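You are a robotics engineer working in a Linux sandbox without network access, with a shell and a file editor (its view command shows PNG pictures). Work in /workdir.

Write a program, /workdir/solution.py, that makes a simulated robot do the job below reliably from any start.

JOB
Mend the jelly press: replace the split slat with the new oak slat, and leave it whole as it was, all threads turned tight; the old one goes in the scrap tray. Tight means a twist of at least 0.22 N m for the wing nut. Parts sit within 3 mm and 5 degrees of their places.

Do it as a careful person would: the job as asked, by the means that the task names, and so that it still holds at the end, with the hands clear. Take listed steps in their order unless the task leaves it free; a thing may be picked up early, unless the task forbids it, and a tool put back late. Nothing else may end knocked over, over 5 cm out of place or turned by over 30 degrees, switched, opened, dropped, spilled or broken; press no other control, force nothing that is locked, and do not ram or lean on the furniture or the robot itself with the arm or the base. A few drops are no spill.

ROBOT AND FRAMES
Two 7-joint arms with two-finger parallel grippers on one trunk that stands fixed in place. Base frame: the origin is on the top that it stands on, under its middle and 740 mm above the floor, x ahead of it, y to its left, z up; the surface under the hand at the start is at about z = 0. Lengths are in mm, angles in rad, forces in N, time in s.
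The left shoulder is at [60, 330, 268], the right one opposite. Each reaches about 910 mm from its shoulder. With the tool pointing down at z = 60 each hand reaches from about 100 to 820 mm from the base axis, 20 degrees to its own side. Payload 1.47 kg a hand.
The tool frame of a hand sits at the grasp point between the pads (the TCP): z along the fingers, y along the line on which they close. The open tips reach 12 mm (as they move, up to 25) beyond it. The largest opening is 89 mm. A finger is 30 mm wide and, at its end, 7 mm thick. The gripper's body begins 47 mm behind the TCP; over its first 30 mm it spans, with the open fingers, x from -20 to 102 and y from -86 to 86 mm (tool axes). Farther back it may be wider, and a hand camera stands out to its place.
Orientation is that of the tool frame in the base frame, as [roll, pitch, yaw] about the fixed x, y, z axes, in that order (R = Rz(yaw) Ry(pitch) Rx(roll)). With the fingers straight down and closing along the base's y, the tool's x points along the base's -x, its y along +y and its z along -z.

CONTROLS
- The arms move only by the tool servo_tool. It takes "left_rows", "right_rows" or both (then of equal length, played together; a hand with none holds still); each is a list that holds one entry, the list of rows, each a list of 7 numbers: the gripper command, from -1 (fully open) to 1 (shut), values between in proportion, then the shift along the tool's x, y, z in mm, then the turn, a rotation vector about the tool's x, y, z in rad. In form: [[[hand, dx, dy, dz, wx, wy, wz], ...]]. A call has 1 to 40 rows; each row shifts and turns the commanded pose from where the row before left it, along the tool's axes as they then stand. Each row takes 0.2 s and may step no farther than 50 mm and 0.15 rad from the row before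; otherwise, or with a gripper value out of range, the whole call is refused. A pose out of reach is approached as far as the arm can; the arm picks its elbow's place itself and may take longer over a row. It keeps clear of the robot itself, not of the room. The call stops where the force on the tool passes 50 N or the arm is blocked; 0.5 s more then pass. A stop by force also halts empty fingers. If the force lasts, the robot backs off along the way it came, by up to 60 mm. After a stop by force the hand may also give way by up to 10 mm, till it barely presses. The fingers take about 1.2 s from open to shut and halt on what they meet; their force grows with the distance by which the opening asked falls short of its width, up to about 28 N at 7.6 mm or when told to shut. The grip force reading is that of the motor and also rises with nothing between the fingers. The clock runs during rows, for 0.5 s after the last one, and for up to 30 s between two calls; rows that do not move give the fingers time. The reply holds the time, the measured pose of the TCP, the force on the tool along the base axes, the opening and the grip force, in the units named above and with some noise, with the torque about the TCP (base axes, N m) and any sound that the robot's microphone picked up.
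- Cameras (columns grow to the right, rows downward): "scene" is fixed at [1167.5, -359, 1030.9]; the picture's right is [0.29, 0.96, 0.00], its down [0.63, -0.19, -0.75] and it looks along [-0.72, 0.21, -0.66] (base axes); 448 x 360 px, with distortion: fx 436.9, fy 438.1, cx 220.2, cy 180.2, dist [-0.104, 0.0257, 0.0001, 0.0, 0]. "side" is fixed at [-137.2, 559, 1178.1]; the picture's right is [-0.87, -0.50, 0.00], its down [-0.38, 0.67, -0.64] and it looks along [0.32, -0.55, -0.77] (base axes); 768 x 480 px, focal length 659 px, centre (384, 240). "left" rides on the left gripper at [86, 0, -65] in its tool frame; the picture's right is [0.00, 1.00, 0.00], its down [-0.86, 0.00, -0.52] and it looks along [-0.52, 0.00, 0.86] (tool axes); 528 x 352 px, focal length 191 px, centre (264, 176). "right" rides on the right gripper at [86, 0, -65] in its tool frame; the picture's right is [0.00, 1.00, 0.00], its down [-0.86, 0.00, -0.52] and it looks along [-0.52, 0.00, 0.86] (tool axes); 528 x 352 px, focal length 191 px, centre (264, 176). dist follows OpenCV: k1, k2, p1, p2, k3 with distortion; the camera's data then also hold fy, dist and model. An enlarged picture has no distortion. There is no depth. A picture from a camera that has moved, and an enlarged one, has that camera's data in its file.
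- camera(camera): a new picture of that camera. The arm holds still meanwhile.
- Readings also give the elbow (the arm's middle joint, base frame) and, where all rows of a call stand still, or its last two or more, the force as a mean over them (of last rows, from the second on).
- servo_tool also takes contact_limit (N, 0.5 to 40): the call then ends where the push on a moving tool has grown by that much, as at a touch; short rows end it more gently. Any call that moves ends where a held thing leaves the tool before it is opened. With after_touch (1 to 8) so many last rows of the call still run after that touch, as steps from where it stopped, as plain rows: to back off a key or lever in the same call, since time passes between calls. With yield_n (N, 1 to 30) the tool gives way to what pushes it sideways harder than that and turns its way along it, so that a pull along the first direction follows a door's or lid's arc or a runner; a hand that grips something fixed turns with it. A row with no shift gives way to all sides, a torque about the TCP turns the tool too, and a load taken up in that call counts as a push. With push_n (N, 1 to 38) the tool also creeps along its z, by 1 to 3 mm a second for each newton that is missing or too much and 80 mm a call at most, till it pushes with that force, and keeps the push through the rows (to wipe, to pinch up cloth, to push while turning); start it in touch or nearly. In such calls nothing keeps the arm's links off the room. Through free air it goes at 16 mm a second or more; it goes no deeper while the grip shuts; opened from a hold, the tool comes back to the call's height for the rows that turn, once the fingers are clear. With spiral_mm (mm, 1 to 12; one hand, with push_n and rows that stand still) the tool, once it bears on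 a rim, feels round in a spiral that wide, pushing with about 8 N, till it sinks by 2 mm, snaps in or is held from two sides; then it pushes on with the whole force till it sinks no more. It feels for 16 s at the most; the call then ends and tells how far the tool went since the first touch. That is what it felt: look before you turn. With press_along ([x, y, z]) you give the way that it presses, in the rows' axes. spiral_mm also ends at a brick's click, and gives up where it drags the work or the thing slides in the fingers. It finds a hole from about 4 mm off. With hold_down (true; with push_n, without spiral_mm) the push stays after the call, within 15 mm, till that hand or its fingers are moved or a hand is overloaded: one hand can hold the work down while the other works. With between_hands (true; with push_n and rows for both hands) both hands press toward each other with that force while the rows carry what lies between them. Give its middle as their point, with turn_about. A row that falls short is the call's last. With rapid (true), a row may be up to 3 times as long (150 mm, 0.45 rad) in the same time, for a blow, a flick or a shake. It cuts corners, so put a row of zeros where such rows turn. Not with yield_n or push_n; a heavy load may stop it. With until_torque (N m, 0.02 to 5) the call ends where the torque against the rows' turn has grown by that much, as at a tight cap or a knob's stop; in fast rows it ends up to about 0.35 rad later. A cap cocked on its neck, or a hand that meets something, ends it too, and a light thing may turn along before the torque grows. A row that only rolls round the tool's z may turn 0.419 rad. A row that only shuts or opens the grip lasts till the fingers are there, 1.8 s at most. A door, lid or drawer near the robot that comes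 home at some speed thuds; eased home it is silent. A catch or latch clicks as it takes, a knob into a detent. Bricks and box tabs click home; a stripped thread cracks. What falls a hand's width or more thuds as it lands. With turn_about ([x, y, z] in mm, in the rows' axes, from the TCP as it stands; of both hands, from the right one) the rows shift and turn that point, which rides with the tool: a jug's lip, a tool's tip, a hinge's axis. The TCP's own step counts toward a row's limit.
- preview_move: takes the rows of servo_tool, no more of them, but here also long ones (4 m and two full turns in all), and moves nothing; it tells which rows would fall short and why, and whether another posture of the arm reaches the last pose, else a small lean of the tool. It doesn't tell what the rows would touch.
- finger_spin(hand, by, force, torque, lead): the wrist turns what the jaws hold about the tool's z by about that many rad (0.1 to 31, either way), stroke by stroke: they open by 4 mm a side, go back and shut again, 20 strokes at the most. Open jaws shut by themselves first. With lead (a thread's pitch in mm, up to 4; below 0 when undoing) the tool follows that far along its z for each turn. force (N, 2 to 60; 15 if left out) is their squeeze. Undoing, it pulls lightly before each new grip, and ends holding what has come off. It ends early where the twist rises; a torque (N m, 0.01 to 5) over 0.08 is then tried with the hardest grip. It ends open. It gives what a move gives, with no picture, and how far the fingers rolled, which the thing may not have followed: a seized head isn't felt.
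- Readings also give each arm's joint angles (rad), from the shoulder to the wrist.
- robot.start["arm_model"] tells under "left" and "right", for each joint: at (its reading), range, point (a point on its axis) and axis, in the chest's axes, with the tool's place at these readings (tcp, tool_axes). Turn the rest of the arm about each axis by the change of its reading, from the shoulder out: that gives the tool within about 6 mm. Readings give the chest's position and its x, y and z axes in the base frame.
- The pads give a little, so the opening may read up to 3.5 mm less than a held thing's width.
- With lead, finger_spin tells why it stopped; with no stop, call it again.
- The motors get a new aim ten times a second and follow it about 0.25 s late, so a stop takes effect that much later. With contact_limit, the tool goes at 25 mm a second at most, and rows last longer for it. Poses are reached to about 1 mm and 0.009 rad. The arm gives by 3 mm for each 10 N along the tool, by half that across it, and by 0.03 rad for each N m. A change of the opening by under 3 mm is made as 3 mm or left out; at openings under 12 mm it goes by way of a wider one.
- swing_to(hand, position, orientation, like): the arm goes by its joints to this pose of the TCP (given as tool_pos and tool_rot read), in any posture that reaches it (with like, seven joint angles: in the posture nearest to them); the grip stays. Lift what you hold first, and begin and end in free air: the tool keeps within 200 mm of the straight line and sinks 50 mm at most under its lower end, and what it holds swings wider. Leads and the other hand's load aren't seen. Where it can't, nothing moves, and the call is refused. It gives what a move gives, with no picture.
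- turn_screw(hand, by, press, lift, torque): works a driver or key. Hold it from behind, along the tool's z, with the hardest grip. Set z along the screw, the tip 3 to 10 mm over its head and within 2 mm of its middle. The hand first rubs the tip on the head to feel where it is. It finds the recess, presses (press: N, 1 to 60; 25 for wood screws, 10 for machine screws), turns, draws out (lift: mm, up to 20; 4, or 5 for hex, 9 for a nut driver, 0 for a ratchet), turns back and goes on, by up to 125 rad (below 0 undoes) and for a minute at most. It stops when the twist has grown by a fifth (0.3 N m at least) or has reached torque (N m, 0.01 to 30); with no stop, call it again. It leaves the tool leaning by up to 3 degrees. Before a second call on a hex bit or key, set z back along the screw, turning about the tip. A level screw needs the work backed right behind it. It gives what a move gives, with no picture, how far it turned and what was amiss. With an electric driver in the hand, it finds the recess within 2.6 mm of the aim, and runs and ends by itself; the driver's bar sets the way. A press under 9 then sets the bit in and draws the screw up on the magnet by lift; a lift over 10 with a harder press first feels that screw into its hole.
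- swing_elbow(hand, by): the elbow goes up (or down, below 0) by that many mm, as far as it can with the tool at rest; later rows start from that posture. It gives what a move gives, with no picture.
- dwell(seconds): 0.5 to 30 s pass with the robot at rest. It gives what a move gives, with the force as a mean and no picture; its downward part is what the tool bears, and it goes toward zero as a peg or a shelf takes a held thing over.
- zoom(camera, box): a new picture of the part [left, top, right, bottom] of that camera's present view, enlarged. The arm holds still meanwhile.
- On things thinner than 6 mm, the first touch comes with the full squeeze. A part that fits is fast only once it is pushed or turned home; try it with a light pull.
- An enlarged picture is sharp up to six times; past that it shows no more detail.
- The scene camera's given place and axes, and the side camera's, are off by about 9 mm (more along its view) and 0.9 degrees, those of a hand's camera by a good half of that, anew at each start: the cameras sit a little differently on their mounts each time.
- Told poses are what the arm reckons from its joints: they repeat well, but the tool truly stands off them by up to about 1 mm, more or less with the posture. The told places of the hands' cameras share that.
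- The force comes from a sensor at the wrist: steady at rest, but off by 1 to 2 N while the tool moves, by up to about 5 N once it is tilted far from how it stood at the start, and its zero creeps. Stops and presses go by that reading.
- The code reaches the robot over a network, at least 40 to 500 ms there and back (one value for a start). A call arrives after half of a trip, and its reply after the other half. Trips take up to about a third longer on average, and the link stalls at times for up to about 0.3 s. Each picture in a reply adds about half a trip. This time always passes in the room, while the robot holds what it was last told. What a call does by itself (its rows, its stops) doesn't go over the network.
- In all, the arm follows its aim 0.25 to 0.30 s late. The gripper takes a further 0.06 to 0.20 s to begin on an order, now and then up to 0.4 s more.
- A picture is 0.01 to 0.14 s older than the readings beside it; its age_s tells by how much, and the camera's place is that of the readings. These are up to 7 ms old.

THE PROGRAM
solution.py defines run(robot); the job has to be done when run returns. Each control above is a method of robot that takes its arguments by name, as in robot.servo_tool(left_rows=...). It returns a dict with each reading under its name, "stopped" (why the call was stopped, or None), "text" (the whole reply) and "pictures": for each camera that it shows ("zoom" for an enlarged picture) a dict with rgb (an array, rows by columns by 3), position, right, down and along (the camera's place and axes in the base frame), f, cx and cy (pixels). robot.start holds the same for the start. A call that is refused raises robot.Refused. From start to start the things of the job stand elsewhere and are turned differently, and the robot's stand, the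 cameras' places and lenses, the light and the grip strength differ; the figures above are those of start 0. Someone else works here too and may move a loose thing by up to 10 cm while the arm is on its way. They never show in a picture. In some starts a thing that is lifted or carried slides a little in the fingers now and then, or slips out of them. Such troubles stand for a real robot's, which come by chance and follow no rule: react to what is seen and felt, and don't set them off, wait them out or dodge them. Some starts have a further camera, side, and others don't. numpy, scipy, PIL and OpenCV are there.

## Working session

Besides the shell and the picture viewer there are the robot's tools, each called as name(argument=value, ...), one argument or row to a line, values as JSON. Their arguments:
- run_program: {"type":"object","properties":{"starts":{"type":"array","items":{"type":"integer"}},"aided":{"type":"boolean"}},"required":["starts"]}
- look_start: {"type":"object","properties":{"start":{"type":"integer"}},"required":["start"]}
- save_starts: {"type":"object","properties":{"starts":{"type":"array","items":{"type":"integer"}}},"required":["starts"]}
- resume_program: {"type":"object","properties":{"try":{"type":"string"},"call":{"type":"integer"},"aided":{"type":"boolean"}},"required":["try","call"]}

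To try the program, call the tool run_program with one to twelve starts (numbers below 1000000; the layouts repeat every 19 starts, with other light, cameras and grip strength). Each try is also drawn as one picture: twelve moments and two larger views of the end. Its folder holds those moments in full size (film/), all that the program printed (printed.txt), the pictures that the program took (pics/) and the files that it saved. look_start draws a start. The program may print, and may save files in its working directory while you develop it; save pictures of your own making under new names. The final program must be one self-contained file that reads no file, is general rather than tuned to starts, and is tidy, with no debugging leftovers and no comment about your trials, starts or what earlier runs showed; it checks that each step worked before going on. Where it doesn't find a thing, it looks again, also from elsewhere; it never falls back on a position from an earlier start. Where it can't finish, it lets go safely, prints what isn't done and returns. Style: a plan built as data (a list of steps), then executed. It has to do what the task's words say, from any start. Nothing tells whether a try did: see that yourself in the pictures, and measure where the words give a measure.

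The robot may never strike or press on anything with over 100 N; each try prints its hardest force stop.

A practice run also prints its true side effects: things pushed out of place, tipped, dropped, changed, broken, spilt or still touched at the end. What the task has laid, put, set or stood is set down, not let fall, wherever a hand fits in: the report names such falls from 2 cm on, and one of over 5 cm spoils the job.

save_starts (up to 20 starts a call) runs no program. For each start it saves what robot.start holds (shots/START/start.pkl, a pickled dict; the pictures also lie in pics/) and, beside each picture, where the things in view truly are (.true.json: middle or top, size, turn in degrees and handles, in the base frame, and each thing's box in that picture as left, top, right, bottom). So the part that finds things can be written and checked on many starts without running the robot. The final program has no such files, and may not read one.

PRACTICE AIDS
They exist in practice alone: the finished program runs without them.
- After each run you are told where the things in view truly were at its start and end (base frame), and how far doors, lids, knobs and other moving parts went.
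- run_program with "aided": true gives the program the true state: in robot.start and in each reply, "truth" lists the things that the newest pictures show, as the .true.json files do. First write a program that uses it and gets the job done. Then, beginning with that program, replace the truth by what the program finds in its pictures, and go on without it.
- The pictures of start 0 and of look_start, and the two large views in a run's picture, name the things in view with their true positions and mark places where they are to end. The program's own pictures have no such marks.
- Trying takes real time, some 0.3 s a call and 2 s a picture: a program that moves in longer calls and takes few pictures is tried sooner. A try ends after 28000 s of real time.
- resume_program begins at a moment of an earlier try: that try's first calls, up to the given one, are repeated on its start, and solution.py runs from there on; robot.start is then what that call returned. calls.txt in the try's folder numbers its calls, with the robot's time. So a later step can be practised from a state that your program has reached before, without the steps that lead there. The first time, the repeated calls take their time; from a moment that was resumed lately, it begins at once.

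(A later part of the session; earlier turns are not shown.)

```bash
cd /workdir && cat src/g_job.py
```

```text
# ---------------------------------------------------------------- the job

GOOD_FIT = 0.45         # the share of a thing's edges that has to be seen
TRIES = 8               # for each part that is moved
TIGHT = 0.42            # N m at the wrist, well over the 0.22 that a wing nut needs
STROKE_OPENING = 46.0   # wide enough for the fingers to turn round the wings


class Job:
    """What the robot can do with the things of the scene."""

    def __init__(self, robot):
        self.robot = robot
        self.hand, self.idle_hand = Hand(robot, "right"), Hand(robot, "left")
        self.eyes = Eyes(robot, self.hand)
        self.scene = Scene()
        self.misses = []

    @property
    def held(self):
        return next((thing for thing in self.scene.things if thing.carrier is self.hand), None)

    # ------------------------------------------------------------ getting about

    def relief(self, margin, *without):
        return Relief(self.scene, self.scene.apart_from(self.hand, *without), margin)

    def route(self, goal):
        """Poses along a low way to a safe height over goal, above the press and wherever loose things may be now."""
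        scene, hand = self.scene, self.hand
        relief = Relief(scene, scene.apart_from(hand) + [thing.range for thing in scene.loose], 14)
        points = hand_points(round(hand.width))
        if self.held:
            points = np.vstack([points, moved(self.held.local, self.held.kind.shape.skin())])
        way = [hand.aim, *hand.line(hand.aim, goal, 10, 0.045)]
        needed = np.array([pose[2, 3] + max(0, 20 - relief.headroom(moved(pose, points))) for pose in way])
        apart = np.abs(np.arange(len(way))[:, None] - np.arange(len(way)))
        levels = (needed - 10 * np.maximum(apart - 3, 0)).max(1)
        way = [raised(pose, level - pose[2, 3]) for pose, level in zip(way, levels)]
        end = raised(goal, needed[-1] - goal[2, 3])
        return [*hand.line(hand.aim, way[0]), *way[3:-1:3], way[-1], *hand.line(way[-1], end)]

    def cross(self, goal):
        self.hand.follow(self.route(goal))

    def travel(self, goal):
        """Go to goal from above, feeling the last part of the way down."""
        hand = self.hand
        if span(hand.aim, goal) > 8 or angle_between(hand.aim, goal) > 0.1:
            self.cross(goal)
        if hand.aim[2, 3] <= goal[2, 3] + 1:
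            hand.move(goal)
        elif hand.feel(goal, 8, 5.0):
            raise Trouble("something stood in the way")

    def can_travel(self, *poses):
        way = self.route(poses[0])
        for pose in poses:
            way += self.hand.line(way[-1], pose)
        return self.hand.can_follow(way)

    def can_come_in(self, tool):
        return self.can_travel(tool @ shift(z=-60), tool)

    def lower(self, goal, limit=3.0, step=1.0):
        """Feel toward goal till something bears the hand twice at the same height. Tells whether it does."""
        for _ in range(4):
            height = self.hand.pose[2, 3]
            if not self.hand.feel(goal, limit, step):
                return False
            if height - self.hand.pose[2, 3] < 1.0:
                break
        return True

    def withdraw(self, height=330):
        hand = self.hand
        hand.play(hand.line(hand.aim, raised(hand.aim, max(0, height - hand.aim[2, 3]))))

    def unwind(self):
        """The arm's joints drift toward their ends as it works. Where they have gone far, swing them back."""
        hand = self.hand
        if hand.drift > 1.0:
            self.withdraw(420)
            with contextlib.suppress(self.robot.Refused):
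                hand.swing(hand.vantage(hand.pose[:3, 3], 420, 0.0))

    # ------------------------------------------------------------ finding things

    def look_at(self, points, wrist, height=300):
        """A picture of the points from above."""
        self.cross(self.hand.vantage(points.mean(0), height, wrist))
        return self.eyes.picture(points, 20)

    def fit_near(self, thing, pictures, play, reach=12.0):
        """Fit the thing, with what rides on it, near where it is thought to be."""
        shape, others, kind = self.scene.body(thing), self.scene.apart_from(thing), thing.kind
        play = play if kind.looks else (*play[:5], 1e-6)
        fit = best_fit(pictures, shape, [(0, thing.pose)], play, 2.0, others, kind.colour)
        if fit.share < 0.62:
            step, pivot = max(reach / 6, 1.0), shift(*thing.middle)
            ways = turns(moved(inverse(pivot) @ thing.pose, shape.points), step, 1.0 if kind.looks else 0)
            found = scan(pictures, shape, [pivot @ way @ inverse(pivot) @ thing.pose for way in ways],
                         grid(reach, step), step)
            fit = max(fit, best_fit(pictures, shape, found, play, step, others, kind.colour, 3), key=lambda f: f.share)
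        if kind is SLAT and tilt_of(fit.pose) > 1:
            fit = max(fit, refine(pictures, shape, fit.pose @ END_FOR_END, play, others), key=lambda f: f.share)
        return fit

    def spot(self, thing, pictures):
        """Update the thing's pose if the pictures show it about where it was. Tells whether they do."""
        grounded = self.scene.grounded(thing.pose)
        if thing in self.scene.loose and tilt_of(thing.pose) < 0.05 and abs(grounded[2, 3] - thing.pose[2, 3]) < 2.5:
            thing.put(grounded)
        fit = self.fit_near(thing, pictures, thing.play)
        if fit.share >= GOOD_FIT:
            thing.update(fit.pose)
        return fit.share >= GOOD_FIT

    def candidates(self, thing, shape, pictures, places, step, tilt=0, spin=0):
        """(score, pose) for the shape resting that way on the ground within 70 mm of the places."""
        scene, found, rest = self.scene, [], shape.resting(turn(x=deg(tilt)) @ turn(z=deg(spin)))
        ways = turns(moved(rest, shape.points), step, 2 * np.pi if tilt else np.pi * bool(thing.kind.looks))
        skins = [moved(pose, other.skin()) for other, pose in scene.apart_from(thing)]
        taken = cKDTree(np.vstack([np.empty((0, 3)), *skins]))
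        for place in places:
            origin = np.r_[place[:2], scene.ground(place)]
            spots = origin + grid(70, step)
            spots[:, 2] = scene.ground(spots)
            spots = spots[taken.query(spots + moved(rest, shape.middle))[0] > 7]
            poses = [shift(*origin) @ way @ rest for way in ways]
            found += scan(pictures, shape, poses, spots - origin, step, thing.kind.colour)
        return found

    def search(self, thing, pictures, places, step, shape=None):
        """The best fit of the thing standing upright near the places."""
        shape = shape or self.scene.body(thing)
        found = self.candidates(thing, shape, pictures, places, step)
        return best_fit(pictures, shape, found, ON_LEVEL, step, self.scene.apart_from(thing), thing.kind.colour)

    def search_fallen(self, thing, pictures, places, guess):
        """The best fit of a part that may lie any way near the places, or may have come down on its seat."""
        scene, kind, others = self.scene, thing.kind, self.scene.apart_from(thing)
        step = 2.5 if kind is NUT else 3.5
        groups = [self.candidates(thing, kind.shape, pictures, places, step, *rest) for rest in kind.rests]
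        if thing in scene.seats:
            offsets = np.vstack([grid(24, step) + height * UP for height in np.arange(0, 40, 4)])
            spins = turns(kind.shape.points, step, np.pi if kind is NUT else 0.3 * bool(kind.looks))
            poses = [scene.seat_of(thing) @ shift(*kind.shape.middle) @ turn(*tilt) @ spin @ shift(*-kind.shape.middle)
                     for tilt in grid(0.3, 0.15) for spin in spins]
            groups.append(scan(pictures, kind.shape, poses, offsets, step, kind.colour))
        found = [(np.inf, guess), *(find for group in groups for find in distinct(group, kind.shape, step, 5))]
        fit = best_fit(pictures, kind.shape, found, FREE, step, others, kind.colour, 25)
        upright = refine(pictures, kind.shape, scene.grounded(fit.pose), NEARLY_LEVEL, others, (4, 2.5, 1.5, 0.8, 0.5))
        return upright if tilt_of(fit.pose) < 0.15 and upright.share > 0.8 * fit.share > 0 else fit

    def sightings(self, thing, everywhere):
        """Fits of the thing where it was, then round about, then all over the table. A glimpse earns a closer look."""
        scene, last = self.scene, thing.middle
        yield self.fit_near(thing, [self.look_at(thing.points, 0.0)], thing.play)
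        areas = moved(scene.board.pose, grid(BOARD_HALF + 50, 250))
        areas = sorted(areas, key=lambda area: np.linalg.norm(area - last))
        for round_, area in enumerate([last, last, *areas * everywhere]):
            places, corners = (np.c_[area[:2] + oblong(half, half), np.full(4, BOARD_TOP)] for half in (60, 120))
            pictures = [self.look_at(corners, wrist) for wrist in ((-1.6, 1.5) if round_ % 2 else (0.0, -2.6))]
            if not thing.kind.grips:
                yield self.search(thing, pictures, places, 3 if thing is scene.holder else 6)
            elif (glimpse := self.search_fallen(thing, pictures, places, thing.pose)).share > 0.25:
                points = moved(glimpse.pose, thing.kind.shape.points)
                pictures = [self.look_at(points, wrist, 220) for wrist in ((0.0, 1.5) if round_ % 2 else (-2.6, -1.0))]
                yield self.search_fallen(thing, pictures, [points.mean(0)], glimpse.pose)

    def find(self, thing, everywhere=True):
        """Look for the thing, and tell whether it was found."""
        scene = self.scene
        for fit in self.sightings(thing, everywhere):
            weakest = 0.25 if thing is scene.split_slat or fit.share > 0.68 else 0.37
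            if fit.share > GOOD_FIT and fit.weakest > weakest and fit.count > 80:
                scene.settle(thing, fit.pose)
                return True
        return False

    def require(self, thing):
        if not self.find(thing):
            raise Lost(f"the {thing.name} was not found")

    def review(self, thing):
        """After a mishap, back off and see anew where everything is."""
        scene = self.scene
        if not self.held:
            self.hand.grip(thing.grip.opening)
        self.withdraw()
        self.unwind()
        if thing.carrier is None:
            self.require(thing)
        self.require(scene.base)
        if thing.carrier is scene.base:
            self.require(thing)
        for other in scene.loose:
            if other is not thing:
                self.find(other, everywhere=False)

    def overview(self, round_):
        """Two pictures that cover the table, taken from other places in each round."""
        pictures = []
        for place in ([(300, 80), (300, -260)], [(380, -120), (300, 200)], [(240, -60), (380, -380)])[round_]:
            self.withdraw()
            self.hand.move(self.hand.vantage(place, 430, (-2.4, 2.4, 0.0)[round_]))
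            pictures.append(self.eyes.picture())
        return pictures

    def survey(self):
        """Find the board and the press, and calibrate the camera on the press."""
        scene = self.scene
        self.idle_hand.move(pointing((260, 520, 450), 0))
        self.hand.grip(FULL_OPENING)
        for round_ in range(3):
            pictures = self.overview(round_)
            self.find_board(pictures)
            press = self.search(scene.base, pictures, moved(scene.board.pose, grid(BOARD_HALF - 20, 130)), 10)
            if press.count:
                scene.base.put(standing(*press.pose[:3, 3], wrap(yaw_of(press.pose) + np.pi / 2, np.pi) - np.pi / 2))
                if self.calibrate(pictures) and self.find_board(pictures):
                    return
            scene.base.put(None)
        raise Trouble("the press was not found")

    def find_board(self, pictures):
        """Take over the board's likeliest pose. Tells whether the pictures bear it out."""
        ways = [standing(320, -30, 0, -np.pi / 2) @ way for way in turns(BOARD.shape.points, 12, np.pi / 2)]
        found = scan(pictures, BOARD.shape, ways, grid((150, 220), 12), 12)
        fit = best_fit(pictures, BOARD.shape, found, ON_LEVEL, 12, self.scene.apart_from())
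        self.scene.board.put(fit.pose)
        return fit.share > GOOD_FIT

    def calibrate(self, overview):
        """Find the camera's true mount from views of the press all round. Tells whether they agree."""
        base = self.scene.base
        press, pictures, fits = self.scene.body(base), [], []
        poses = [base.pose @ way for way in turns(press.points, 3, 0.4)]
        offsets = np.vstack([grid(45, 3) + height * UP for height in np.arange(-30, 31, 4)])
        for wrist in (-2.35, -0.8, 0.8, 2.35):
            view = [self.look_at(moved(base.pose, press.points), wrist, 320)]
            fit = best_fit(view, press, scan(view, press, poses, offsets, 3), FREE, 3, tries=3)
            pictures += view
            fits.append(refine(view, press, fit.pose, FREE, (), (4, 3, 2, 1)).pose)
        guess, mount = reconcile(pictures, fits, press.skin(30), base.pose)
        for picture in pictures + overview:
            picture.camera = picture.told @ mount
        (pose,), mount = adjust(pictures + overview, [(press, guess)], [(20, 20, 1e-3, 0.005, 0.005, 0.3)],
                                (4, 4, 3, 2, 1.5, 1, 0.7, 0.5), calibrate=True)
        agree = min(judge([picture], press, pose).share for picture in pictures) > GOOD_FIT
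        if agree:
            self.eyes.mount = mount
            base.put(pose)
        return agree

    def find_tray(self):
        scene = self.scene
        places = moved(scene.board.pose, grid(BOARD_HALF + 110, 130))
        for round_ in (1, 0, 2):
            fit = self.search(scene.tray, self.overview(round_), places, 8)
            if fit.share > GOOD_FIT:
                return scene.tray.put(fit.pose)
        raise Trouble("the scrap tray was not found")

    def find_new_slat(self):
        """The new slat stands in a holder somewhere on the board."""
        scene = self.scene
        both = Shape.joined(SLAT_SHAPE, [(HOLDER.shape, np.eye(4))])
        for wrist, along in itertools.product((2.2, -1.9, 0.8, -0.6), (170, -170)):
            places = moved(scene.board.pose, grid((130, 70), 130) + [along, 0, 0])
            picture = self.look_at(np.concatenate([places + offset for offset in grid(50, 50)]), wrist, 330)
            fit = self.search(scene.new_slat, [picture], places, 3, both)
            if fit.share > 0.52 and fit.count > 100:
                scene.new_slat.put(fit.pose)
                return scene.holder.put(fit.pose)
        raise Trouble("the new slat was not found")

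    def find_split_slat(self):
        """The split slat is the grey one among the oak ones."""
        scene = self.scene
        for wrist in (-2.0, 1.0, -0.5, 2.5):
            picture = self.look_at(np.concatenate([slat.points for slat in scene.slats]), wrist, 290)
            if not self.spot(scene.base, [picture]):
                self.require(scene.base)
< truncated lines 286-461 >
..., thing.kind.shape.skin(200))
        grips = [thing.grip, thing.grip.then] if thing.askew else [thing.grip]
        hands = [moved(rest @ grip.pose, hand_points(grip.opening, thing.askew)) for grip in grips]
        room = np.vstack([outline, *hands])
        foot = np.linalg.norm(outline[outline[:, 2] < 3, :2], axis=1).max()
        places = moved(scene.board.pose, grid(BOARD_HALF + 190 - foot, 12))
        places[:, 2] = scene.ground(places)
        places = places[(np.abs(scene.beyond_board(places)) > foot + 10) & (places[:, 0] > 150)]
        cost = np.linalg.norm(places[:, :2] - thing.pose[:2, 3], axis=1) + 40 * (scene.beyond_board(places) > 0)
        yaw = split_yaw(thing.pose @ thing.grip.pose)[0] - split_yaw(rest @ thing.grip.pose)[0]
        options = sorted((cost[k] + 13 * abs(j), k, j) for k in range(len(places)) for j in range(-6, 6))
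        kept, offered = cKDTree(self.room_to_keep(thing)), []
        for margin, farthest, gap in ((20, 600, 25), (14, 640, 22), (8, 655, 15), (6, 665, -1)):
            relief = Relief(scene, others, margin)
            open_ground = relief.under(places) <= places[:, 2] + 1
            for _, k, j in options:
                if not open_ground[k]:
                    continue
                pose = standing(*places[k], yaw + j * np.pi / 6)
                if (all(self.at_ease(pose @ rest @ grip.pose, farthest) for grip in grips)
                        and relief.admits(moved(pose, room), pose[2, 3])
                        and kept.query(moved(pose, outline))[0].min() > gap
                        and all(span(pose, other) > 40 or angle_between(pose, other) > 1 for other in offered)):
                    offered.append(pose)
                    yield pose

    def park(self, thing):
        """Put the held thing down on free ground."""
        rest, then = thing.grip.rest, thing.grip.then
        place = next((place for place in itertools.islice(self.parking_places(thing), 30)
                      if self.can_travel(place @ rest @ inverse(thing.local))
                      and (not then or self.can_come_in(place @ rest @ then.pose))), None)
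        if place is None:
            self.make_room(thing)
            raise Trouble(f"there was no room for the {thing.name}")
        self.cross(place @ rest @ inverse(thing.local))
        self.measure_held(thing)
        pose = place @ turn(z=yaw_of(inverse(place) @ thing.pose @ inverse(rest))) @ rest
        tool = pose @ inverse(thing.local)
        self.travel(raised(tool, 12 + 8 * thing.askew))
        if not self.lower(raised(tool, -6), step=1.5):
            raise Trouble(f"nothing bore the {thing.name}")
        self.release(thing)
        thing.put(pose)
        if not self.spot(thing, [self.eyes.picture(thing.points)]):
            raise Trouble(f"the {thing.name} did not stay where it was put")

    def make_room(self, thing):
        """Put a big part back in its seat for now, and move the nuts out of its way."""
        if thing in self.scene.big_parts and not thing.askew:
            self.refit(thing)
            for nut in self.scene.nuts:
                self.bring(nut, self.park)

    def tray_poses(self):
        """Tool poses that lay a slat, held by its top, into the tray: the best first."""
        tray, relief = self.scene.tray, self.relief(10, self.scene.tray, self.scene.split_slat)
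        options = []
        for angle in np.arange(24) * np.pi / 12:
            slat = tray.pose @ turn(z=angle) @ shift(-35, 0, TRAY_FLOOR + 10) @ turn(y=deg(68))
            tool = slat @ SLAT.grips[0].pose
            heading = np.arctan2(tool[1, 2], tool[0, 2]) - self.hand.bearing(tool)
            room = relief.headroom(moved(tool, hand_points(24)))
            options.append((abs(wrap(heading - 0.7)) + abs(np.sin(angle)) + max(0, 4 - room), tool))
        return [tool for cost, tool in sorted(options, key=lambda option: option[0]) if cost < 6]

    def scrap(self, slat):
        """Lay the held slat in the tray."""
        scene, hand = self.scene, self.hand
        if not self.spot(scene.tray, [self.look_at(scene.tray.points, -1.2, 230)]):
            self.require(scene.tray)
        self.measure_held(slat)
        slide = inverse(slat.local @ slat.grip.pose)[2, 3]
        tools = (tool @ shift(z=slide) for tool in self.tray_poses())
        tool = next((tool for tool in tools if self.can_travel(raised(tool, -10))), None)
        if tool is None:
            raise Trouble("the hand cannot get into the tray")
        self.travel(raised(tool, 15))
        if not self.lower(raised(tool, -12)):
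            raise Trouble("the tray's floor was not felt")
        slat.put(slat.pose)
        hand.grip(13)
        hand.grip(24)
        hand.move(raised(hand.aim, 140), 20)
        fit = self.search_fallen(slat, [self.look_at(scene.tray.points, wrist, 200) for wrist in (-1.2, 0.4)],
                                 [scene.tray.pose[:3, 3]], slat.pose)
        if fit.share > 0.3:
            scene.settle(slat, fit.pose)
        if slat.carrier is not scene.tray:
            raise Trouble(f"the {slat.name} was not seen in the tray")

    # ------------------------------------------------------------ putting things in their seats

    def aim_at(self, thing, seat):
        """From just above the seat, measure where the press stands and how the thing is held."""
        scene, base = self.scene, self.scene.base
        if not self.spot(base, [self.eyes.picture(base.points)]):
            raise Trouble("the press was not where it had been")
        picture = self.eyes.picture(np.vstack([thing.points, moved(base.pose @ seat, 5 * UP)]), 15)
        self.measure_held(thing, picture)
        if thing.kind is NUT:
            stud = BASE.shape.around(seat[:3, 3], 12)
            others = [*scene.apart_from(base), (YOKE.shape, scene.yoke.pose)]
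            fit = refine([picture], stud, base.pose, (2, 2, 0.3, 1e-5, 1e-5, 1e-5), others)
            if fit.share >= GOOD_FIT:
                base.put(fit.pose)

    def insert(self, thing, seat):
        """Bring the held thing down into its seat. Where it meets the rim, try the likeliest place not yet tried."""
        base, hand, (_, hover, depth, slack) = self.scene.base, self.hand, thing.kind.fitting
        seat = seat @ self.best_way(thing, base.pose @ seat, inverse(thing.local))

        def tool(height, offset=(0, 0, 0)):
            return base.pose @ seat @ shift(*offset) @ shift(z=height) @ inverse(thing.local)

        def place():
            return (inverse(base.pose @ seat) @ thing.pose)[:3, 3]

        self.travel(tool(hover))
        self.aim_at(thing, seat)
        hand.trim(1.0)
        hand.move(tool(hover - 2))
        if hand.feel(tool(depth + 4), 4, 3.0):
            self.measure_held(thing)
        offsets = grid(4 * slack, slack / 3)
        covers = np.exp(-(np.linalg.norm(offsets - offsets[:, None], axis=2) / slack) ** 4)
        chance = 1 / (1 + (np.linalg.norm(offsets, axis=1) / slack) ** 2) ** 2
        for attempt in range(20):
            offset = offsets[np.argmax(covers @ chance)]
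            hand.trim(0.5)
            hand.move(tool(depth + 3, offset))
            self.lower(tool(-4, offset))
            if place()[2] > 1.5 and (attempt % 3 == 1 or abs(place()[2] - depth) > 1.5):
                self.measure_held(thing)
            if 1.5 < place()[2] < depth - 2:
                self.lower(tool(-4, offset), 8)
            if place()[2] < 1.5:
                return self.release(thing, base)
            chance *= 1 - 0.85 * np.exp(-(np.linalg.norm((offsets - place())[:, :2], axis=1) / slack) ** 4)
        hand.move(tool(hover))
        raise Trouble(f"the {thing.name} would not go into its place")

    def check_seated(self, thing, picture):
        seat = self.scene.seat_of(thing)
        thing.put(seat @ turn(z=yaw_of(inverse(seat) @ thing.pose)), self.scene.base)
        fit = self.fit_near(thing, [picture], IN_SEAT, 3)
        miss = inverse(thing.pose) @ fit.pose
        if fit.share < GOOD_FIT or np.linalg.norm(miss[:3, 3]) > 2.8 or tilt_of(miss) > deg(4):
            raise Trouble(f"the {thing.name} does not sit in its place")
        thing.put(thing.pose @ turn(z=yaw_of(miss)), self.scene.base)

    def refit(self, thing):
        self.insert(thing, self.scene.seats[thing])
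        self.check_seated(thing, self.eyes.picture(thing.points))

    # ------------------------------------------------------------ the wing nuts

    def start_strokes(self, nut, way):
        """Bring the fingers round the nut so that the wrist has room for half a turn that way (1 undoes)."""
        hand = self.hand
        self.locate(nut)
        hand.grip(STROKE_OPENING)
        tool = nut.pose @ nut.grip.pose
        middle = wrap(hand.wrist_angle(tool) - way * np.pi / 2, np.pi)
        wrist = np.clip(middle, np.pi / 2 - WRIST_LIMIT, WRIST_LIMIT - np.pi / 2) + way * np.pi / 2
        tool = tool @ turn(z=wrist - hand.wrist_angle(tool))
        hand.roll(hand.wrist_angle(hand.aim) - wrist)
        self.close_in(nut, tool)
        return tool

    def stroke_back(self, tool):
        hand = self.hand
        hand.grip(STROKE_OPENING)
        hand.follow(hand.rolled(hand.wrist + wrap(hand.wrist_angle(hand.aim) - hand.wrist) - hand.wrist_angle(tool)))
        hand.settle(tool, 1.0)

    def unscrew(self, nut):
        """Turn the nut back by half turns till it comes away at a light pull."""
        hand, base = self.hand, self.scene.base
        tool = self.start_strokes(nut, 1)
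        for _ in range(24):
            self.squeeze(nut)
            if hand.roll(np.pi, THREAD_PITCH / 2):
                raise Trouble(f"the {nut.name} would not turn")
            tool = raised(tool, THREAD_PITCH / 2)
            nut.put(raised(nut.pose, THREAD_PITCH / 2), base)
            if nut.local[2, 3] > self.scene.seats[nut][2, 3] + THREAD_LENGTH - 2:
                end = hand.aim
                if not hand.feel(raised(end, 4), 3, 1.0):
                    nut.put(hand.pose @ inverse(nut.grip.pose))
                    self.hold(nut)
                    return hand.move(raised(hand.aim, 12), 6)
                hand.move(end)
            self.stroke_back(tool)
        raise Trouble(f"the {nut.name} did not come off")

    def screw_on(self, nut):
        """Set the held nut on its stud and turn it down till it is tight."""
        stud = self.scene.seat_of(nut)
        tool = pointing(stud[:3, 3], self.hand.bearing(stud) - np.pi / 2)
        self.insert(nut, self.scene.seats[nut] @ standing(0, 0, THREAD_LENGTH, yaw_of(tool @ nut.local) - yaw_of(stud)))
        self.tighten(nut)
        self.check_seated(nut, self.eyes.picture(nut.points))

    def tighten(self, nut):
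        hand, base, seat = self.hand, self.scene.base, self.scene.seats[nut]
        tool = self.start_strokes(nut, -1)
        for _ in range(24):
            zero = hand.twist
            self.squeeze(nut)
            if hand.roll(-np.pi, -THREAD_PITCH / 2, 0.25, until_torque=0.15):
                firm = 0
                while firm < 2 and hand.wrist < WRIST_LIMIT + 0.08 and not hand.roll(-0.05):
                    firm += hand.twist - zero > TIGHT
                if firm == 2:
                    nut.put(nut.pose @ turn(z=yaw_of(hand.pose @ DOWN) - yaw_of(nut.pose) + deg(20)), base)
                    hand.grip(STROKE_OPENING)
                    return hand.move(raised(hand.aim, 50), 10)
            sink = np.clip(nut.local[2, 3] - seat[2, 3], 0, THREAD_PITCH / 2)
            tool = raised(tool, -sink)
            nut.put(raised(nut.pose, -sink), base)
            self.stroke_back(tool)
        raise Trouble(f"the {nut.name} did not come tight")

    # ------------------------------------------------------------ steps

    def bring(self, thing, deliver):
        """Fetch the thing and deliver it. Where something goes wrong, look round and start over."""
        scene = self.scene
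        for attempt in range(TRIES):
            try:
                if attempt:
                    self.review(thing)
                self.unwind()
                if thing.carrier is not scene.tray:
                    self.fetch(thing)
                    deliver(thing)
                return
            except (Trouble, self.robot.Refused) as trouble:
                print(f"{thing.name}: {trouble}")
                self.misses.append(thing.pose @ thing.grip.pose)
                if isinstance(trouble, Dropped):
                    thing.put(scene.grounded(thing.pose))
        raise Trouble(f"the {thing.name} could not be brought")

    def inspect(self):
        """Look the mended press over."""
        scene = self.scene
        picture = self.look_at(scene.base.points, -1.0, 320)
        if not self.spot(scene.base, [picture]):
            raise Trouble("the press does not look whole")

    def finish(self):
        """Set down whatever is still held, and take the hand clear."""
        hand, thing = self.hand, self.held
        with contextlib.suppress(Trouble, Lost, self.robot.Refused):
            if thing:
                self.park(thing)
        with contextlib.suppress(Trouble, self.robot.Refused):
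            if hand.least_width:
                self.lower(raised(hand.aim, -hand.aim[2, 3]), 5, 5.0)
        hand.grip(max(hand.opening, hand.width + 20 * (hand.opening == 0)))
        self.withdraw()


def plan(job):
    """The steps, each as its name, an action and what that acts on."""
    scene = job.scene
    first, second = scene.nuts
    return [
        ("find the press", job.survey),
        ("find the scrap tray", job.find_tray),
        ("find the new slat", job.find_new_slat),
        ("take off the first wing nut", job.bring, first, job.park),
        ("take off the second wing nut", job.bring, second, job.park),
        ("take off the yoke", job.bring, scene.yoke, job.park),
        ("take off the collar", job.bring, scene.collar, job.park),
        ("take off the hoop", job.bring, scene.hoop, job.park),
        ("find the split slat", job.find_split_slat),
        ("lay the split slat in the scrap tray", job.bring, scene.split_slat, job.scrap),
        ("put in the new slat", job.bring, scene.new_slat, job.refit),
        ("put the hoop back", job.bring, scene.hoop, job.refit),
        ("put the collar back", job.bring, scene.collar, job.refit),
        ("put the yoke back", job.bring, scene.yoke, job.refit),
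        ("screw the second wing nut on tight", job.bring, second, job.screw_on),
        ("screw the first wing nut on tight", job.bring, first, job.screw_on),
        ("look the press over", job.inspect),
    ]


def run(robot):
    job = Job(robot)
    steps = plan(job)
    for index, (_, action, *arguments) in enumerate(steps):
        try:
            action(*arguments)
        except (Trouble, Lost, robot.Refused) as trouble:
            print(f"Stopped: {trouble}. Not done: " + "; ".join(step[0] for step in steps[index:]))
            break
    job.finish()
```

```bash
cd /workdir && cat src/a_head.py src/e_arm.py src/f_scene.py
```

```text
"""Mend the jelly press: take it apart, swap the split slat for the new one, build it up again.

The right arm does the work. Parts are found by fitting their edges to pictures from the hand
camera, whose mount is first calibrated on the press. Lengths are in mm, angles in rad.
"""
import contextlib
import copy
import functools
import itertools
from collections import namedtuple

import cv2
import numpy as np
from scipy.optimize import least_squares
from scipy.spatial import cKDTree
from scipy.spatial.transform import Rotation

deg = np.radians
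UP = np.array([0.0, 0.0, 1.0])


class Trouble(Exception):
    """A step did not go as planned."""


class Dropped(Trouble):
    """The held thing has left the fingers."""


class Lost(Exception):
    """A thing is nowhere to be seen, so trying again is of no use."""


# ---------------------------------------------------------------- poses (4 x 4 matrices)

def shift(x=0.0, y=0.0, z=0.0):
    pose = np.eye(4)
    pose[:3, 3] = x, y, z
    return pose


def turn(x=0.0, y=0.0, z=0.0):
    pose = np.eye(4)
    pose[:3, :3] = Rotation.from_rotvec([x, y, z]).as_matrix()
    return pose


def standing(x, y, z, yaw=0.0):
    return shift(x, y, z) @ turn(z=yaw)


def raised(pose, height):
    return shift(z=height) @ pose


def inverse(pose):
    return np.linalg.inv(pose)


def moved(pose, points):
    return np.asarray(points, float) @ pose[:3, :3].T + pose[:3, 3]


def rotvec(pose):
    return Rotation.from_matrix(pose[:3, :3]).as_rotvec()


def yaw_of(pose):
    return np.arctan2(pose[1, 0], pose[0, 0])


def tilt_of(pose):
    return np.arccos(np.clip(pose[2, 2], -1, 1))


def angle_between(first, second):
    return np.linalg.norm(rotvec(inverse(first) @ second))


def wrap(angle, period=2 * np.pi):
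    return (angle + period / 2) % period - period / 2


def unit(vectors):
    return vectors / np.maximum(np.linalg.norm(vectors, axis=-1, keepdims=True), 1e-12)


def span(first, second):
    """Level distance between two poses."""
    return np.linalg.norm(first[:2, 3] - second[:2, 3])


# ---------------------------------------------------------------- the arm

SHOULDERS = {"left": np.array([60.0, 330.0]), "right": np.array([60.0, -330.0])}
FULL_OPENING = 89.0
WRIST_LIMIT = 2.9


def pointing(position, yaw):
    """A tool pose with the fingers down; at yaw 0 the camera is on the robot's side."""
    return standing(*position, yaw) @ DOWN


def split_yaw(tool):
    """A tool's orientation as a yaw and the lean that is left."""
    upright = tool @ DOWN
    yaw = np.arctan2(upright[1, 0] - upright[0, 1], upright[0, 0] + upright[1, 1])
    return yaw, rotvec(turn(z=-yaw) @ upright)


class Hand:
    """One arm: its commanded pose (aim), its readings and its moves."""

    def __init__(self, robot, side):
        self.robot, self.side, self.shoulder = robot, side, SHOULDERS[side]
        self.reply = robot.start
        self.aim = self.pose
        self.opening = FULL_OPENING
        self.least_width = None

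    def reading(self, name):
        return np.array(self.reply[f"{self.side}_{name}"], float)

    @property
    def pose(self):
        pose = shift(*self.reading("tool_pos"))
        pose[:3, :3] = Rotation.from_euler("xyz", self.reading("tool_rot")).as_matrix()
        return pose

    @property
    def width(self):
        return float(self.reading("grip_width"))

    @property
    def wrist(self):
        return self.reading("joint angles")[6]

    @property
    def drift(self):
        """How far the shoulder's joints are from the plain posture, in which the elbow is in line with the tool."""
        first, _, third = self.reading("joint angles")[:3]
        return max(abs(first - self.bearing(self.pose)), abs(third))

    def bearing(self, tool):
        x, y = tool[:2, 3] - self.shoulder
        return np.arctan2(y, x)

    def distance(self, tool):
        return np.linalg.norm(tool[:2, 3] - self.shoulder)

    def wrist_angle(self, tool):
        """About where the last joint stands when the tool, pointing down, has this pose."""
        return wrap(self.bearing(tool) - split_yaw(tool)[0] - np.pi)

    def reaches(self, tool, nearest=150, farthest=690):
        return nearest < self.distance(tool) < farthest and abs(self.wrist_angle(tool)) < WRIST_LIMIT

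    def vantage(self, point, height, wrist):
        """A tool pose over the point, or as near to that as the arm gets with ease, with the last joint at wrist."""
        offset = np.array([np.clip(point[0], 220 + 0.3 * max(point[1], 0), 430), point[1]]) - self.shoulder
        distance = np.clip(np.linalg.norm(offset), 230, np.sqrt(665 ** 2 - (height - 40) ** 2))
        over = shift(*(self.shoulder + unit(offset) * distance), height)
        return pointing(over[:3, 3], self.bearing(over) - wrist - np.pi)

    def can_follow(self, poses):
        """Whether the arm could go from where it is through these poses."""
        rows = self.rows(self.aim, poses[::-(len(poses) // 40 + 1)][::-1])
        return "short" not in self.robot.preview_move(**{f"{self.side}_rows": [rows]})["text"]

    def line(self, start, goal, step=42.0, swing=0.14):
        """Poses along the straight way, but round the shoulder, turning the way that the wrist allows."""
        (yaw, lean), (last_yaw, last_lean) = split_yaw(start), split_yaw(goal)
        wrist, spin = self.wrist_angle(start), wrap(last_yaw - yaw)
        if start is self.aim:
            wrist = self.wrist + wrap(wrist - self.wrist)
        wrist += self.bearing(goal) - self.bearing(start) - spin
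        if abs(wrist) > np.pi and abs(spin) > 0.02:
            spin += 2 * np.pi * np.sign(wrist)
        way, bend = goal[:3, 3] - start[:3, 3], last_lean - lean

        def between(t):
            pose = standing(*(start[:3, 3] + way * t), yaw + spin * t) @ turn(*(lean + bend * t)) @ DOWN
            shortfall = min(self.distance(start), self.distance(goal), 260) - self.distance(pose)
            return shift(*max(shortfall, 0) * unit(pose[:2, 3] - self.shoulder)) @ pose

        speed = 20 * np.linalg.norm(np.diff([between(t)[:3, 3] for t in np.linspace(0, 1, 21)], axis=0), axis=1).max()
        count = int(np.ceil(max(speed / step - 1e-6, (abs(spin) + np.linalg.norm(bend)) / swing, 1)))
        return [between(t) for t in np.arange(1, count + 1) / count]

    def rows(self, start, poses):
        steps = [inverse(a) @ b for a, b in zip([start, *poses], poses)]
        return [[1 - 2 * self.opening / FULL_OPENING, *step[:3, 3].tolist(), *rotvec(step).tolist()] for step in steps]

    def play(self, poses, **options):
        """Send the tool through the poses. Tells whether it was stopped on the way."""
        for first in range(0, len(poses), 40):
            part = poses[first:first + 40]
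            self.reply = self.robot.servo_tool(**{f"{self.side}_rows": [self.rows(self.aim, part)]}, **options)
            miss = inverse(part[-1]) @ self.pose
            stopped = bool(self.reply["stopped"]) or np.linalg.norm(np.r_[miss[:3, 3] / 8, rotvec(miss) / 0.06]) > 1
            self.aim = self.pose if stopped else part[-1]
            if self.least_width and self.width < self.least_width:
                self.least_width = None
                raise Dropped("it slipped out of the fingers")
            if stopped:
                return True
        return False

    def follow(self, poses):
        """A move through free air."""
        if self.play(poses):
            raise Trouble("the arm was held up on its way")
        if np.linalg.norm((self.aim - self.pose)[:3, 3]) > 3:
            self.trim(1.0)

    def move(self, goal, step=42.0):
        self.follow(self.line(self.aim, goal, step))

    def swing(self, goal):
        """Go to goal by the joints, ending in the plain posture."""
        orientation = Rotation.from_matrix(goal[:3, :3]).as_euler("xyz")
        plain = [float(self.bearing(goal)), 0.0, 0.0, 1.6, 0.0, 1.6, float(self.wrist_angle(goal))]
        self.reply = self.robot.swing_to(hand=self.side, position=goal[:3, 3].tolist(),
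                                         orientation=orientation.tolist(), like=plain)
        self.aim = self.pose

    def settle(self, goal, within=0.8):
        """Move to goal, and correct where the tool stays farther off than that."""
        self.move(goal)
        for _ in range(3):
            if np.linalg.norm((goal - self.pose)[:3, 3]) < within:
                break
            self.trim(0.6)
            self.move(goal)

    def trim(self, share):
        """Take a share of the tool's present error into account in the moves that follow."""
        error = inverse(self.aim) @ self.pose
        self.aim = self.aim @ shift(*(share * error[:3, 3])) @ turn(*(share * rotvec(error)))

    def feel(self, goal, limit, step=4.0):
        """Move toward goal till the push grows by limit. Tells whether it touched something."""
        return self.play(self.line(self.aim, goal, step), contact_limit=limit)

    def rolled(self, angle, rise=0.0, swing=0.4):
        """Poses that turn the tool about its own axis, anticlockwise from above, rising as they turn."""
        count = int(abs(angle) / swing) + 1
        return [self.aim @ shift(z=-rise * t) @ turn(z=-angle * t) for t in np.arange(1, count + 1) / count]

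    def roll(self, angle, rise=0.0, swing=0.4, **options):
        return self.play(self.rolled(angle, rise, swing), **options)

    def grip(self, opening):
        self.least_width = None
        if opening != self.opening:
            self.opening = opening
            self.play([self.aim])

    @property
    def twist(self):
        """The torque about the vertical."""
        return self.reading("ft_torque")[2]


# ---------------------------------------------------------------- what is where

class Thing:
    """A thing of the job. It stands free or rides on a carrier: the press base or the hand."""

    def __init__(self, name, kind):
        self.name, self.kind = name, kind
        self.carrier = self.local = None
        self.grip = kind.grips[0] if kind.grips else None

    @property
    def pose(self):
        return self.local if self.carrier is None else self.carrier.pose @ self.local

    @property
    def points(self):
        return moved(self.pose, self.kind.shape.points)

    @property
    def middle(self):
        return moved(self.pose, self.kind.shape.middle)

    @property
    def play(self):
        return NEARLY_LEVEL if tilt_of(self.pose) < 0.05 else LYING

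    @property
    def askew(self):
        """Whether its grip is a makeshift one."""
        return self.grip.then is not None

    @property
    def on_wing(self):
        """Whether it is a nut that lies on its side."""
        return self.kind is NUT and abs(self.pose[2, 2]) < 0.6

    @property
    def range(self):
        """(shape, pose) of the room that the thing may take up if somebody has moved it."""
        radius = np.linalg.norm((self.points - self.middle)[:, :2], axis=1).max()
        return Shape([], [rod(radius + 100, 0, self.points[:, 2].max())]), shift(*self.middle[:2])

    def put(self, pose, carrier=None):
        self.carrier = carrier
        self.local = pose if carrier is None else inverse(carrier.pose) @ pose

    def update(self, pose):
        """Take over a measured pose, turned as nearly as before as the thing's looks allow."""
        if self.local is not None:
            pose = min((pose @ way for way in self.likenesses()), key=lambda p: angle_between(self.pose, p))
        self.put(pose, self.carrier)

    def likenesses(self):
        """The turns about its own z that leave it looking the same."""
        count = self.kind.looks or 24
        return [turn(z=wrap(2 * np.pi * k / count)) for k in range(count)]

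    def possible_grips(self):
        """The usual grip, and makeshift ones that stand the thing up or, where that is too far, lay it down."""
        usual = self.kind.grips[0]
        level = turn(z=wrap(np.arctan2(-self.pose[2, 0], self.pose[2, 1]), np.pi) * self.on_wing)
        for plain, way in itertools.product(self.kind.grips, self.likenesses()):
            grip = plain._replace(pose=level @ way @ plain.pose)
            for lean in {sign * lean for lean in plain.leans for sign in (-1, 1)}:
                if abs(lean) < 90:
                    yield leaned(grip, lean)._replace(then=usual if lean or plain is not usual else None)
                    continue
                rest = self.kind.shape.resting(DOWN @ inverse(leaned(grip, 90 * np.sign(lean)).pose))
                laying = leaned(grip, lean)._replace(rest=rest, then=leaned(grip, 45 * np.sign(lean)))
                yield laying
                if self.on_wing and abs(lean) < 100:
                    yield laying._replace(pose=laying.pose @ turn(z=np.pi / 2), opening=34, width=22)


class Scene:
    """All things, as they are thought to stand."""

    def __init__(self):
        self.board, self.base = Thing("board", BOARD), Thing("press", BASE)
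        self.tray, self.holder = Thing("scrap tray", TRAY), Thing("slat holder", HOLDER)
        self.yoke, self.collar, self.hoop = Thing("yoke", YOKE), Thing("collar", COLLAR), Thing("hoop", HOOP)
        self.big_parts = [self.yoke, self.collar, self.hoop]
        self.nuts = [Thing("first wing nut", NUT), Thing("second wing nut", NUT)]
        self.slats = [Thing("slat", SLAT) for _ in SLAT_SEATS]
        self.new_slat, self.split_slat = Thing("new slat", SLAT), Thing("split slat", SPLIT_SLAT)
        self.seats = dict(zip([*self.big_parts, *self.nuts, *self.slats],
                              [YOKE_SEAT, COLLAR_SEAT, HOOP_SEAT, *NUT_SEATS, *SLAT_SEATS]))
        for thing, seat in self.seats.items():
            thing.carrier, thing.local = self.base, seat
        self.things = [self.base, self.tray, self.holder, self.new_slat, self.split_slat, *self.seats]

    @property
    def loose(self):
        """The things that stand by themselves, apart from the press."""
        return [thing for thing in self.things[1:] if thing.carrier is None and thing.local is not None]

    def body(self, thing):
        """The thing's shape together with all that rides on it."""
        riders = [(rider.kind.shape, rider.local) for rider in self.things if rider.carrier is thing]
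        return Shape.joined(thing.kind.shape, riders)

    def apart_from(self, *things):
        """(shape, pose) of all other things whose place is known."""
        return [(other.kind.shape, other.pose) for other in self.things
                if other not in things and other.carrier not in things and other.local is not None
                and (other.carrier is not self.base or self.base.local is not None)]

    def beyond_board(self, points):
        """How far the points lie outside the board's edge; below 0 on the board."""
        return (np.abs(moved(inverse(self.board.pose), points)[..., :2]) - BOARD_HALF).max(-1)

    def ground(self, points):
        return np.where(self.beyond_board(points) < 0, BOARD_TOP, 0.0)

    def grounded(self, pose):
        """The upright pose on the ground under this one."""
        return standing(*pose[:2, 3], self.ground(pose[:3, 3]), yaw_of(pose))

    def seat_of(self, thing):
        return self.base.pose @ self.seats[thing]

    def settle(self, thing, pose):
        """Take over the pose in which a thing was found, and with it whether it is seated, scrapped or loose."""
        thing.update(pose)
        carrier = None
        if thing in self.seats and span(pose, self.seat_of(thing)) < 3 and tilt_of(pose) < 0.1:
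            carrier = self.base
        if thing is self.split_slat and np.all(np.abs(moved(inverse(self.tray.pose), thing.middle)) < (54, 44, 26)):
            carrier = self.tray
        thing.put(thing.pose, carrier)


class Relief:
    """The height of whatever stands on the table, widened by a margin."""

    CELL, CORNER, CELLS = 2.0, np.array([-150.0, -850.0]), (500, 800)

    def __init__(self, scene, solids, margin):
        heights = np.zeros(self.CELLS, np.float32)
        robot = [(Shape([], [rod(85, 0, 330, 12)]), shift(*place)) for place in (*SHOULDERS.values(), (0, 0))]
        triangles = np.concatenate([moved(pose, shape.triangles)
                                    for shape, pose in [(BOARD.shape, scene.board.pose), *robot, *solids]])
        triangles = triangles[np.cross(triangles[:, 1] - triangles[:, 0], triangles[:, 2] - triangles[:, 0])[:, 2] > 0]
        tops = triangles[..., 2].max(1)
        corners = np.round((triangles[..., :2] - self.CORNER) / self.CELL)[..., ::-1].astype(np.int32)
        for k in np.argsort(tops):
            cv2.fillConvexPoly(heights, corners[k], float(tops[k]))
        # The instruction stand and the furniture rise behind the board.
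        behind = self.CORNER[0] + self.CELL * np.arange(self.CELLS[0]) - scene.board.points[:, 0].max() - 15
        heights = np.maximum(heights, np.clip(1.8 * behind, 0, 260).astype(np.float32)[:, None])
        width = 2 * int(margin / self.CELL) + 1
        self.heights = cv2.dilate(heights, cv2.getStructuringElement(cv2.MORPH_ELLIPSE, (width, width)))

    def under(self, points):
        cells = np.clip(np.round((points[..., :2] - self.CORNER) / self.CELL), 0, np.array(self.CELLS) - 1).astype(int)
        return self.heights[cells[..., 0], cells[..., 1]]

    def admits(self, points, ground):
        """Whether all the points are over bare ground or well above what stands there."""
        return np.all(self.under(points) <= np.maximum(points[:, 2] - 10, ground + 1))

    def headroom(self, points):
        """The least height of the points above what stands under them."""
        return (points[..., 2] - self.under(points)).min(-1)


class Eyes:
    """The hand's camera."""

    def __init__(self, robot, hand):
        self.robot, self.hand = robot, hand
        self.mount = np.eye(4)
        self.view = Picture(robot.start["pictures"][hand.side], self.mount)
        self.bracket = inverse(hand.pose) @ self.view.told

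    def picture(self, points=None, margin=10.0):
        """The whole view, or the part of it that shows the points, enlarged."""
        if points is None:
            data = self.robot.camera(camera=self.hand.side)["pictures"][self.hand.side]
        else:
            view = self.view
            view.camera = self.hand.pose @ self.bracket @ self.mount
            pixels = np.clip(view.project(points), 0, view.size)
            low, high = pixels.min(0), pixels.max(0)
            share = (high - low + 2 * margin * view.scale_at(points.mean(0))) / view.size
            half = view.size / 2 * np.clip(share.max(), 1 / 6, 0.99)
            centre = np.clip((low + high) / 2, half, view.size - half)
            box = [int(round(side)) for side in (*(centre - half), *(centre + half))]
            data = self.robot.zoom(camera=self.hand.side, box=box)["pictures"]["zoom"]
        return Picture(data, self.mount, [(hand_shape(self.hand.width), self.hand.pose)])
```

```bash
cd /workdir && sed -n 280,466p src/g_job.py
```

```text
        """The split slat is the grey one among the oak ones."""
        scene = self.scene
        for wrist in (-2.0, 1.0, -0.5, 2.5):
            picture = self.look_at(np.concatenate([slat.points for slat in scene.slats]), wrist, 290)
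            if not self.spot(scene.base, [picture]):
                self.require(scene.base)
                continue
            colours = [picture.colours(picture.surface(SLAT_SHAPE, slat.pose, scene.apart_from(slat)))
                       for slat in scene.slats]
            warmth = [np.median(rgb[:, 0] - rgb[:, 2]) if len(rgb) else np.inf for rgb in colours]
            greyest, second = np.argsort(warmth)[:2]
            if warmth[greyest] < 0.6 * warmth[second]:
                slat = scene.slats.pop(greyest)
                scene.things.remove(slat)
                scene.seats[scene.new_slat] = scene.seats[scene.split_slat] = scene.seats.pop(slat)
                return scene.split_slat.put(slat.pose, scene.base)
        raise Trouble("no slat looked split")

    # ------------------------------------------------------------ taking things

    def best_way(self, thing, pose, grasp):
        """The least turn that leaves the thing, at pose in the press, looking the same and gives the hand room."""
        relief, points = self.relief(4, thing), hand_points(thing.grip.opening)

        def cost(way):
            tool = pose @ way @ grasp
            return (np.linalg.norm(rotvec(way)) + 50 * (not self.hand.reaches(tool))
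                    + max(0, 280 - self.idle_hand.distance(tool @ shift(z=-300))) / 20
                    + max(0, -relief.headroom(moved(tool, points[points[:, 2] < -30]))))

        ways = sorted(thing.likenesses(), key=cost)
        return next((way for way in ways[:12] if self.can_come_in(pose @ way @ grasp)), ways[0])

    def grips_for(self, thing):
        """Grips for a loose thing as it lies: the plainest and roomiest first."""
        relief, floor, options = self.relief(3, thing), thing.points[:, 2].min(), []
        for grip in thing.possible_grips():
            tool, fingers = thing.pose @ grip.pose, hand_points(grip.width)
            lift = max(0, floor + 1.5 - moved(tool, fingers)[:, 2].min())
            tool, tilt, lean = raised(tool, lift), tilt_of(tool @ DOWN), tilt_of(grip.pose @ DOWN)
            if lift > 18 or tilt > deg(62) or moved(grip.rest @ grip.pose, fingers)[:, 2].min() < -11:
                continue
            grip = grip._replace(pose=inverse(thing.pose) @ tool, then=grip.then or (grip if lift > 3.5 else None))
            points = hand_points(grip.opening, tilt > 0.2)
            room = min(relief.headroom(moved(tool @ shift(z=-back), points)) for back in (0, 25, 50))
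            tried = sum(span(tool, other) < 15 and angle_between(tool, other) < 0.5 for other in self.misses)
            cost = (tilt + 2 * lean + 3 * (lean > deg(85)) + (grip.then is not None) * (3 + 4 * abs(tool[2, 1]))
                    + 0.3 * angle_between(grip.pose, thing.grip.pose)
                    + max(0, -1 - room) + 4 * tried + 20 * (not self.hand.reaches(tool)))
            options.append((cost, grip))
        return [grip for _, grip in sorted(options, key=lambda option: option[0])]

    def choose_grip(self, thing):
        if thing.carrier is self.scene.base:
            usual = thing.kind.grips[0] if thing.askew else thing.grip
            thing.grip = usual._replace(pose=self.best_way(thing, thing.pose, usual.pose) @ usual.pose)
            return
        grip = next((grip for grip in self.grips_for(thing)[:16] if self.can_come_in(thing.pose @ grip.pose)), None)
        if grip is None:
            raise Trouble(f"the hand cannot get at the {thing.name}")
        thing.grip = grip

    def standoff(self, thing, height):
        """The pose on the way in to the chosen grip from which the tool is so high over the thing."""
        tool = thing.pose @ thing.grip.pose
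        return tool @ shift(z=-max(thing.points[:, 2].max() + height - tool[2, 3], height / 2))

    def locate(self, thing):
        """Bring the open hand over the thing and see exactly how it stands."""
        for _ in range(3):
            self.choose_grip(thing)
            self.hand.grip(thing.grip.opening)
            self.travel(self.standoff(thing, 50))
            expected = thing.pose
            if not self.spot(thing, [self.eyes.picture(thing.points)]):
                break
            if span(expected, thing.pose) < 4 and angle_between(expected, thing.pose) < 0.5:
                return
        raise Trouble(f"the {thing.name} was not where it had been")

    def close_in(self, thing, tool):
        """From its standoff, bring the open fingers round the thing."""
        hand, clear = self.hand, tool @ shift(z=(inverse(tool) @ self.standoff(thing, 30))[2, 3])
        hand.settle(clear)
        if hand.feel(tool, 5, 3.0) and np.linalg.norm((tool - hand.pose)[:3, 3]) > (4 if thing.askew else 2.5):
            hand.move(clear)
            raise Trouble(f"the fingers met something beside the {thing.name}")

    def squeeze(self, thing):
        hand, opening = self.hand, self.hand.opening
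        hand.grip(0)
        if abs(hand.width - thing.grip.width) > 2.5:
            hand.grip(opening)
            raise Trouble(f"the fingers missed the {thing.name}")

    def hold(self, thing):
        """The thing rides with the hand from now on; the pads have centred it between them."""
        thing.put(thing.pose, self.hand)
        thing.local = shift(y=-moved(thing.local @ thing.grip.pose, PAD * UP)[1]) @ thing.local
        self.hand.least_width = 2.0

    def take(self, thing):
        carrier = thing.carrier
        self.locate(thing)
        self.close_in(thing, thing.pose @ thing.grip.pose)
        if thing.on_wing:
            # The fingertips have to go right down to catch the wing that lies on the ground.
            self.hand.grip(thing.grip.width + 6)
            self.hand.feel(raised(self.hand.aim, -6), 2, 0.7)
        self.squeeze(thing)
        self.hold(thing)
        for _ in range(3):
            if not self.hand.feel(raised(self.hand.aim, 28), 15):
                return
        self.release(thing, carrier)
        raise Trouble(f"the {thing.name} would not come out")

    def fetch(self, thing):
        """Get the thing into the hand by its usual grip. A makeshift grip only serves to put it in the open."""
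        for _ in range(4):
            if self.held is thing:
                self.park(thing)
            if thing.kind is NUT and thing.carrier is self.scene.base:
                self.unscrew(thing)
            else:
                self.take(thing)
            if not thing.askew:
                return
        raise Trouble(f"there was no good grip on the {thing.name}")

    def measure_held(self, thing, picture=None):
        """See how the thing sits in the fingers now: it may have slid or swung in them."""
        picture = picture or self.eyes.picture(thing.points, 25 if thing.askew else 15)
        shape, slides = thing.kind.shape, np.outer(np.arange(-16, 4), UP)
        poses, play = [thing.pose], thing.kind.fitting.play
        if thing.askew:
            pads = self.hand.pose @ shift(z=PAD)
            poses = [pads @ turn(y=swing) @ inverse(pads) @ thing.pose for swing in np.linspace(-0.8, 0.8, 41)]
            play = (2, 2, 3, 0.1, 0.1, 0.1)
        if thing.kind is NUT:
            poses = [pose @ way for pose in poses for way in turns(shape.points, 1.5, 0.9)]
        found = [(1, thing.pose), *scan([picture], shape, poses, slides, 1.3)]
        fit = best_fit([picture], shape, found, play, 1.5, self.scene.apart_from(thing), tries=4)
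        if fit.share >= GOOD_FIT:
            thing.put(fit.pose, self.hand)

    def release(self, thing, carrier=None):
        hand = self.hand
        thing.put(thing.pose, carrier)
        hand.grip(hand.width + 6)
        hand.grip(thing.grip.opening)
        hand.move(hand.aim @ shift(z=-30), 10)
        hand.move(raised(hand.aim, 20))

    # ------------------------------------------------------------ putting things down

    def room_to_keep(self, thing):
        """Points that later steps need clear of the thing: the ways to tray and new slat, the bigger parts' places."""
        scene, slat = self.scene, self.scene.new_slat
        if slat not in scene.loose:
            return np.empty((0, 3))
        tools = [*self.tray_poses()[:1], *(slat.pose @ grip.pose for grip in self.grips_for(slat)[:1])]
        room = [moved(raised(tool, height), hand_points(24)) for tool in tools for height in (0, 60)]
        parts = [part for part in scene.big_parts if thing.kind is NUT and part.carrier is scene.base]
        for part in parts:
            self.choose_grip(part)
            part.put(next(self.parking_places(part, *scene.nuts), part.pose))
            room += [part.points, moved(part.pose @ part.grip.pose, hand_points(part.grip.opening))]
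        for part in parts:
            part.put(scene.seat_of(part), scene.base)
        return np.vstack([np.empty((0, 3)), *room])

    def at_ease(self, tool, farthest):
        """Whether the arm gets to this pose near the ground with room to spare."""
        hand = self.hand
        return (hand.reaches(tool, 250, farthest) and hand.reaches(tool @ shift(z=-280), 200, farthest + 10)
                and abs(hand.wrist_angle(tool)) < 2.5 and tool[0, 3] > 150 and self.idle_hand.distance(tool) > 210)

    def parking_places(self, thing, *without):
        """Poses on the board or beside it where thing and hand have room and the ground is flat: the nearest first."""
        scene, hand, rest = self.scene, self.hand, thing.grip.rest
        others, outline = scene.apart_from(hand, thing, *without), moved(rest, thing.kind.shape.skin(200))
        grips = [thing.grip, thing.grip.then] if thing.askew else [thing.grip]
        hands = [moved(rest @ grip.pose, hand_points(grip.opening, thing.askew)) for grip in grips]
        room = np.vstack([outline, *hands])
        foot = np.linalg.norm(outline[outline[:, 2] < 3, :2], axis=1).max()
        places = moved(scene.board.pose, grid(BOARD_HALF + 190 - foot, 12))
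```

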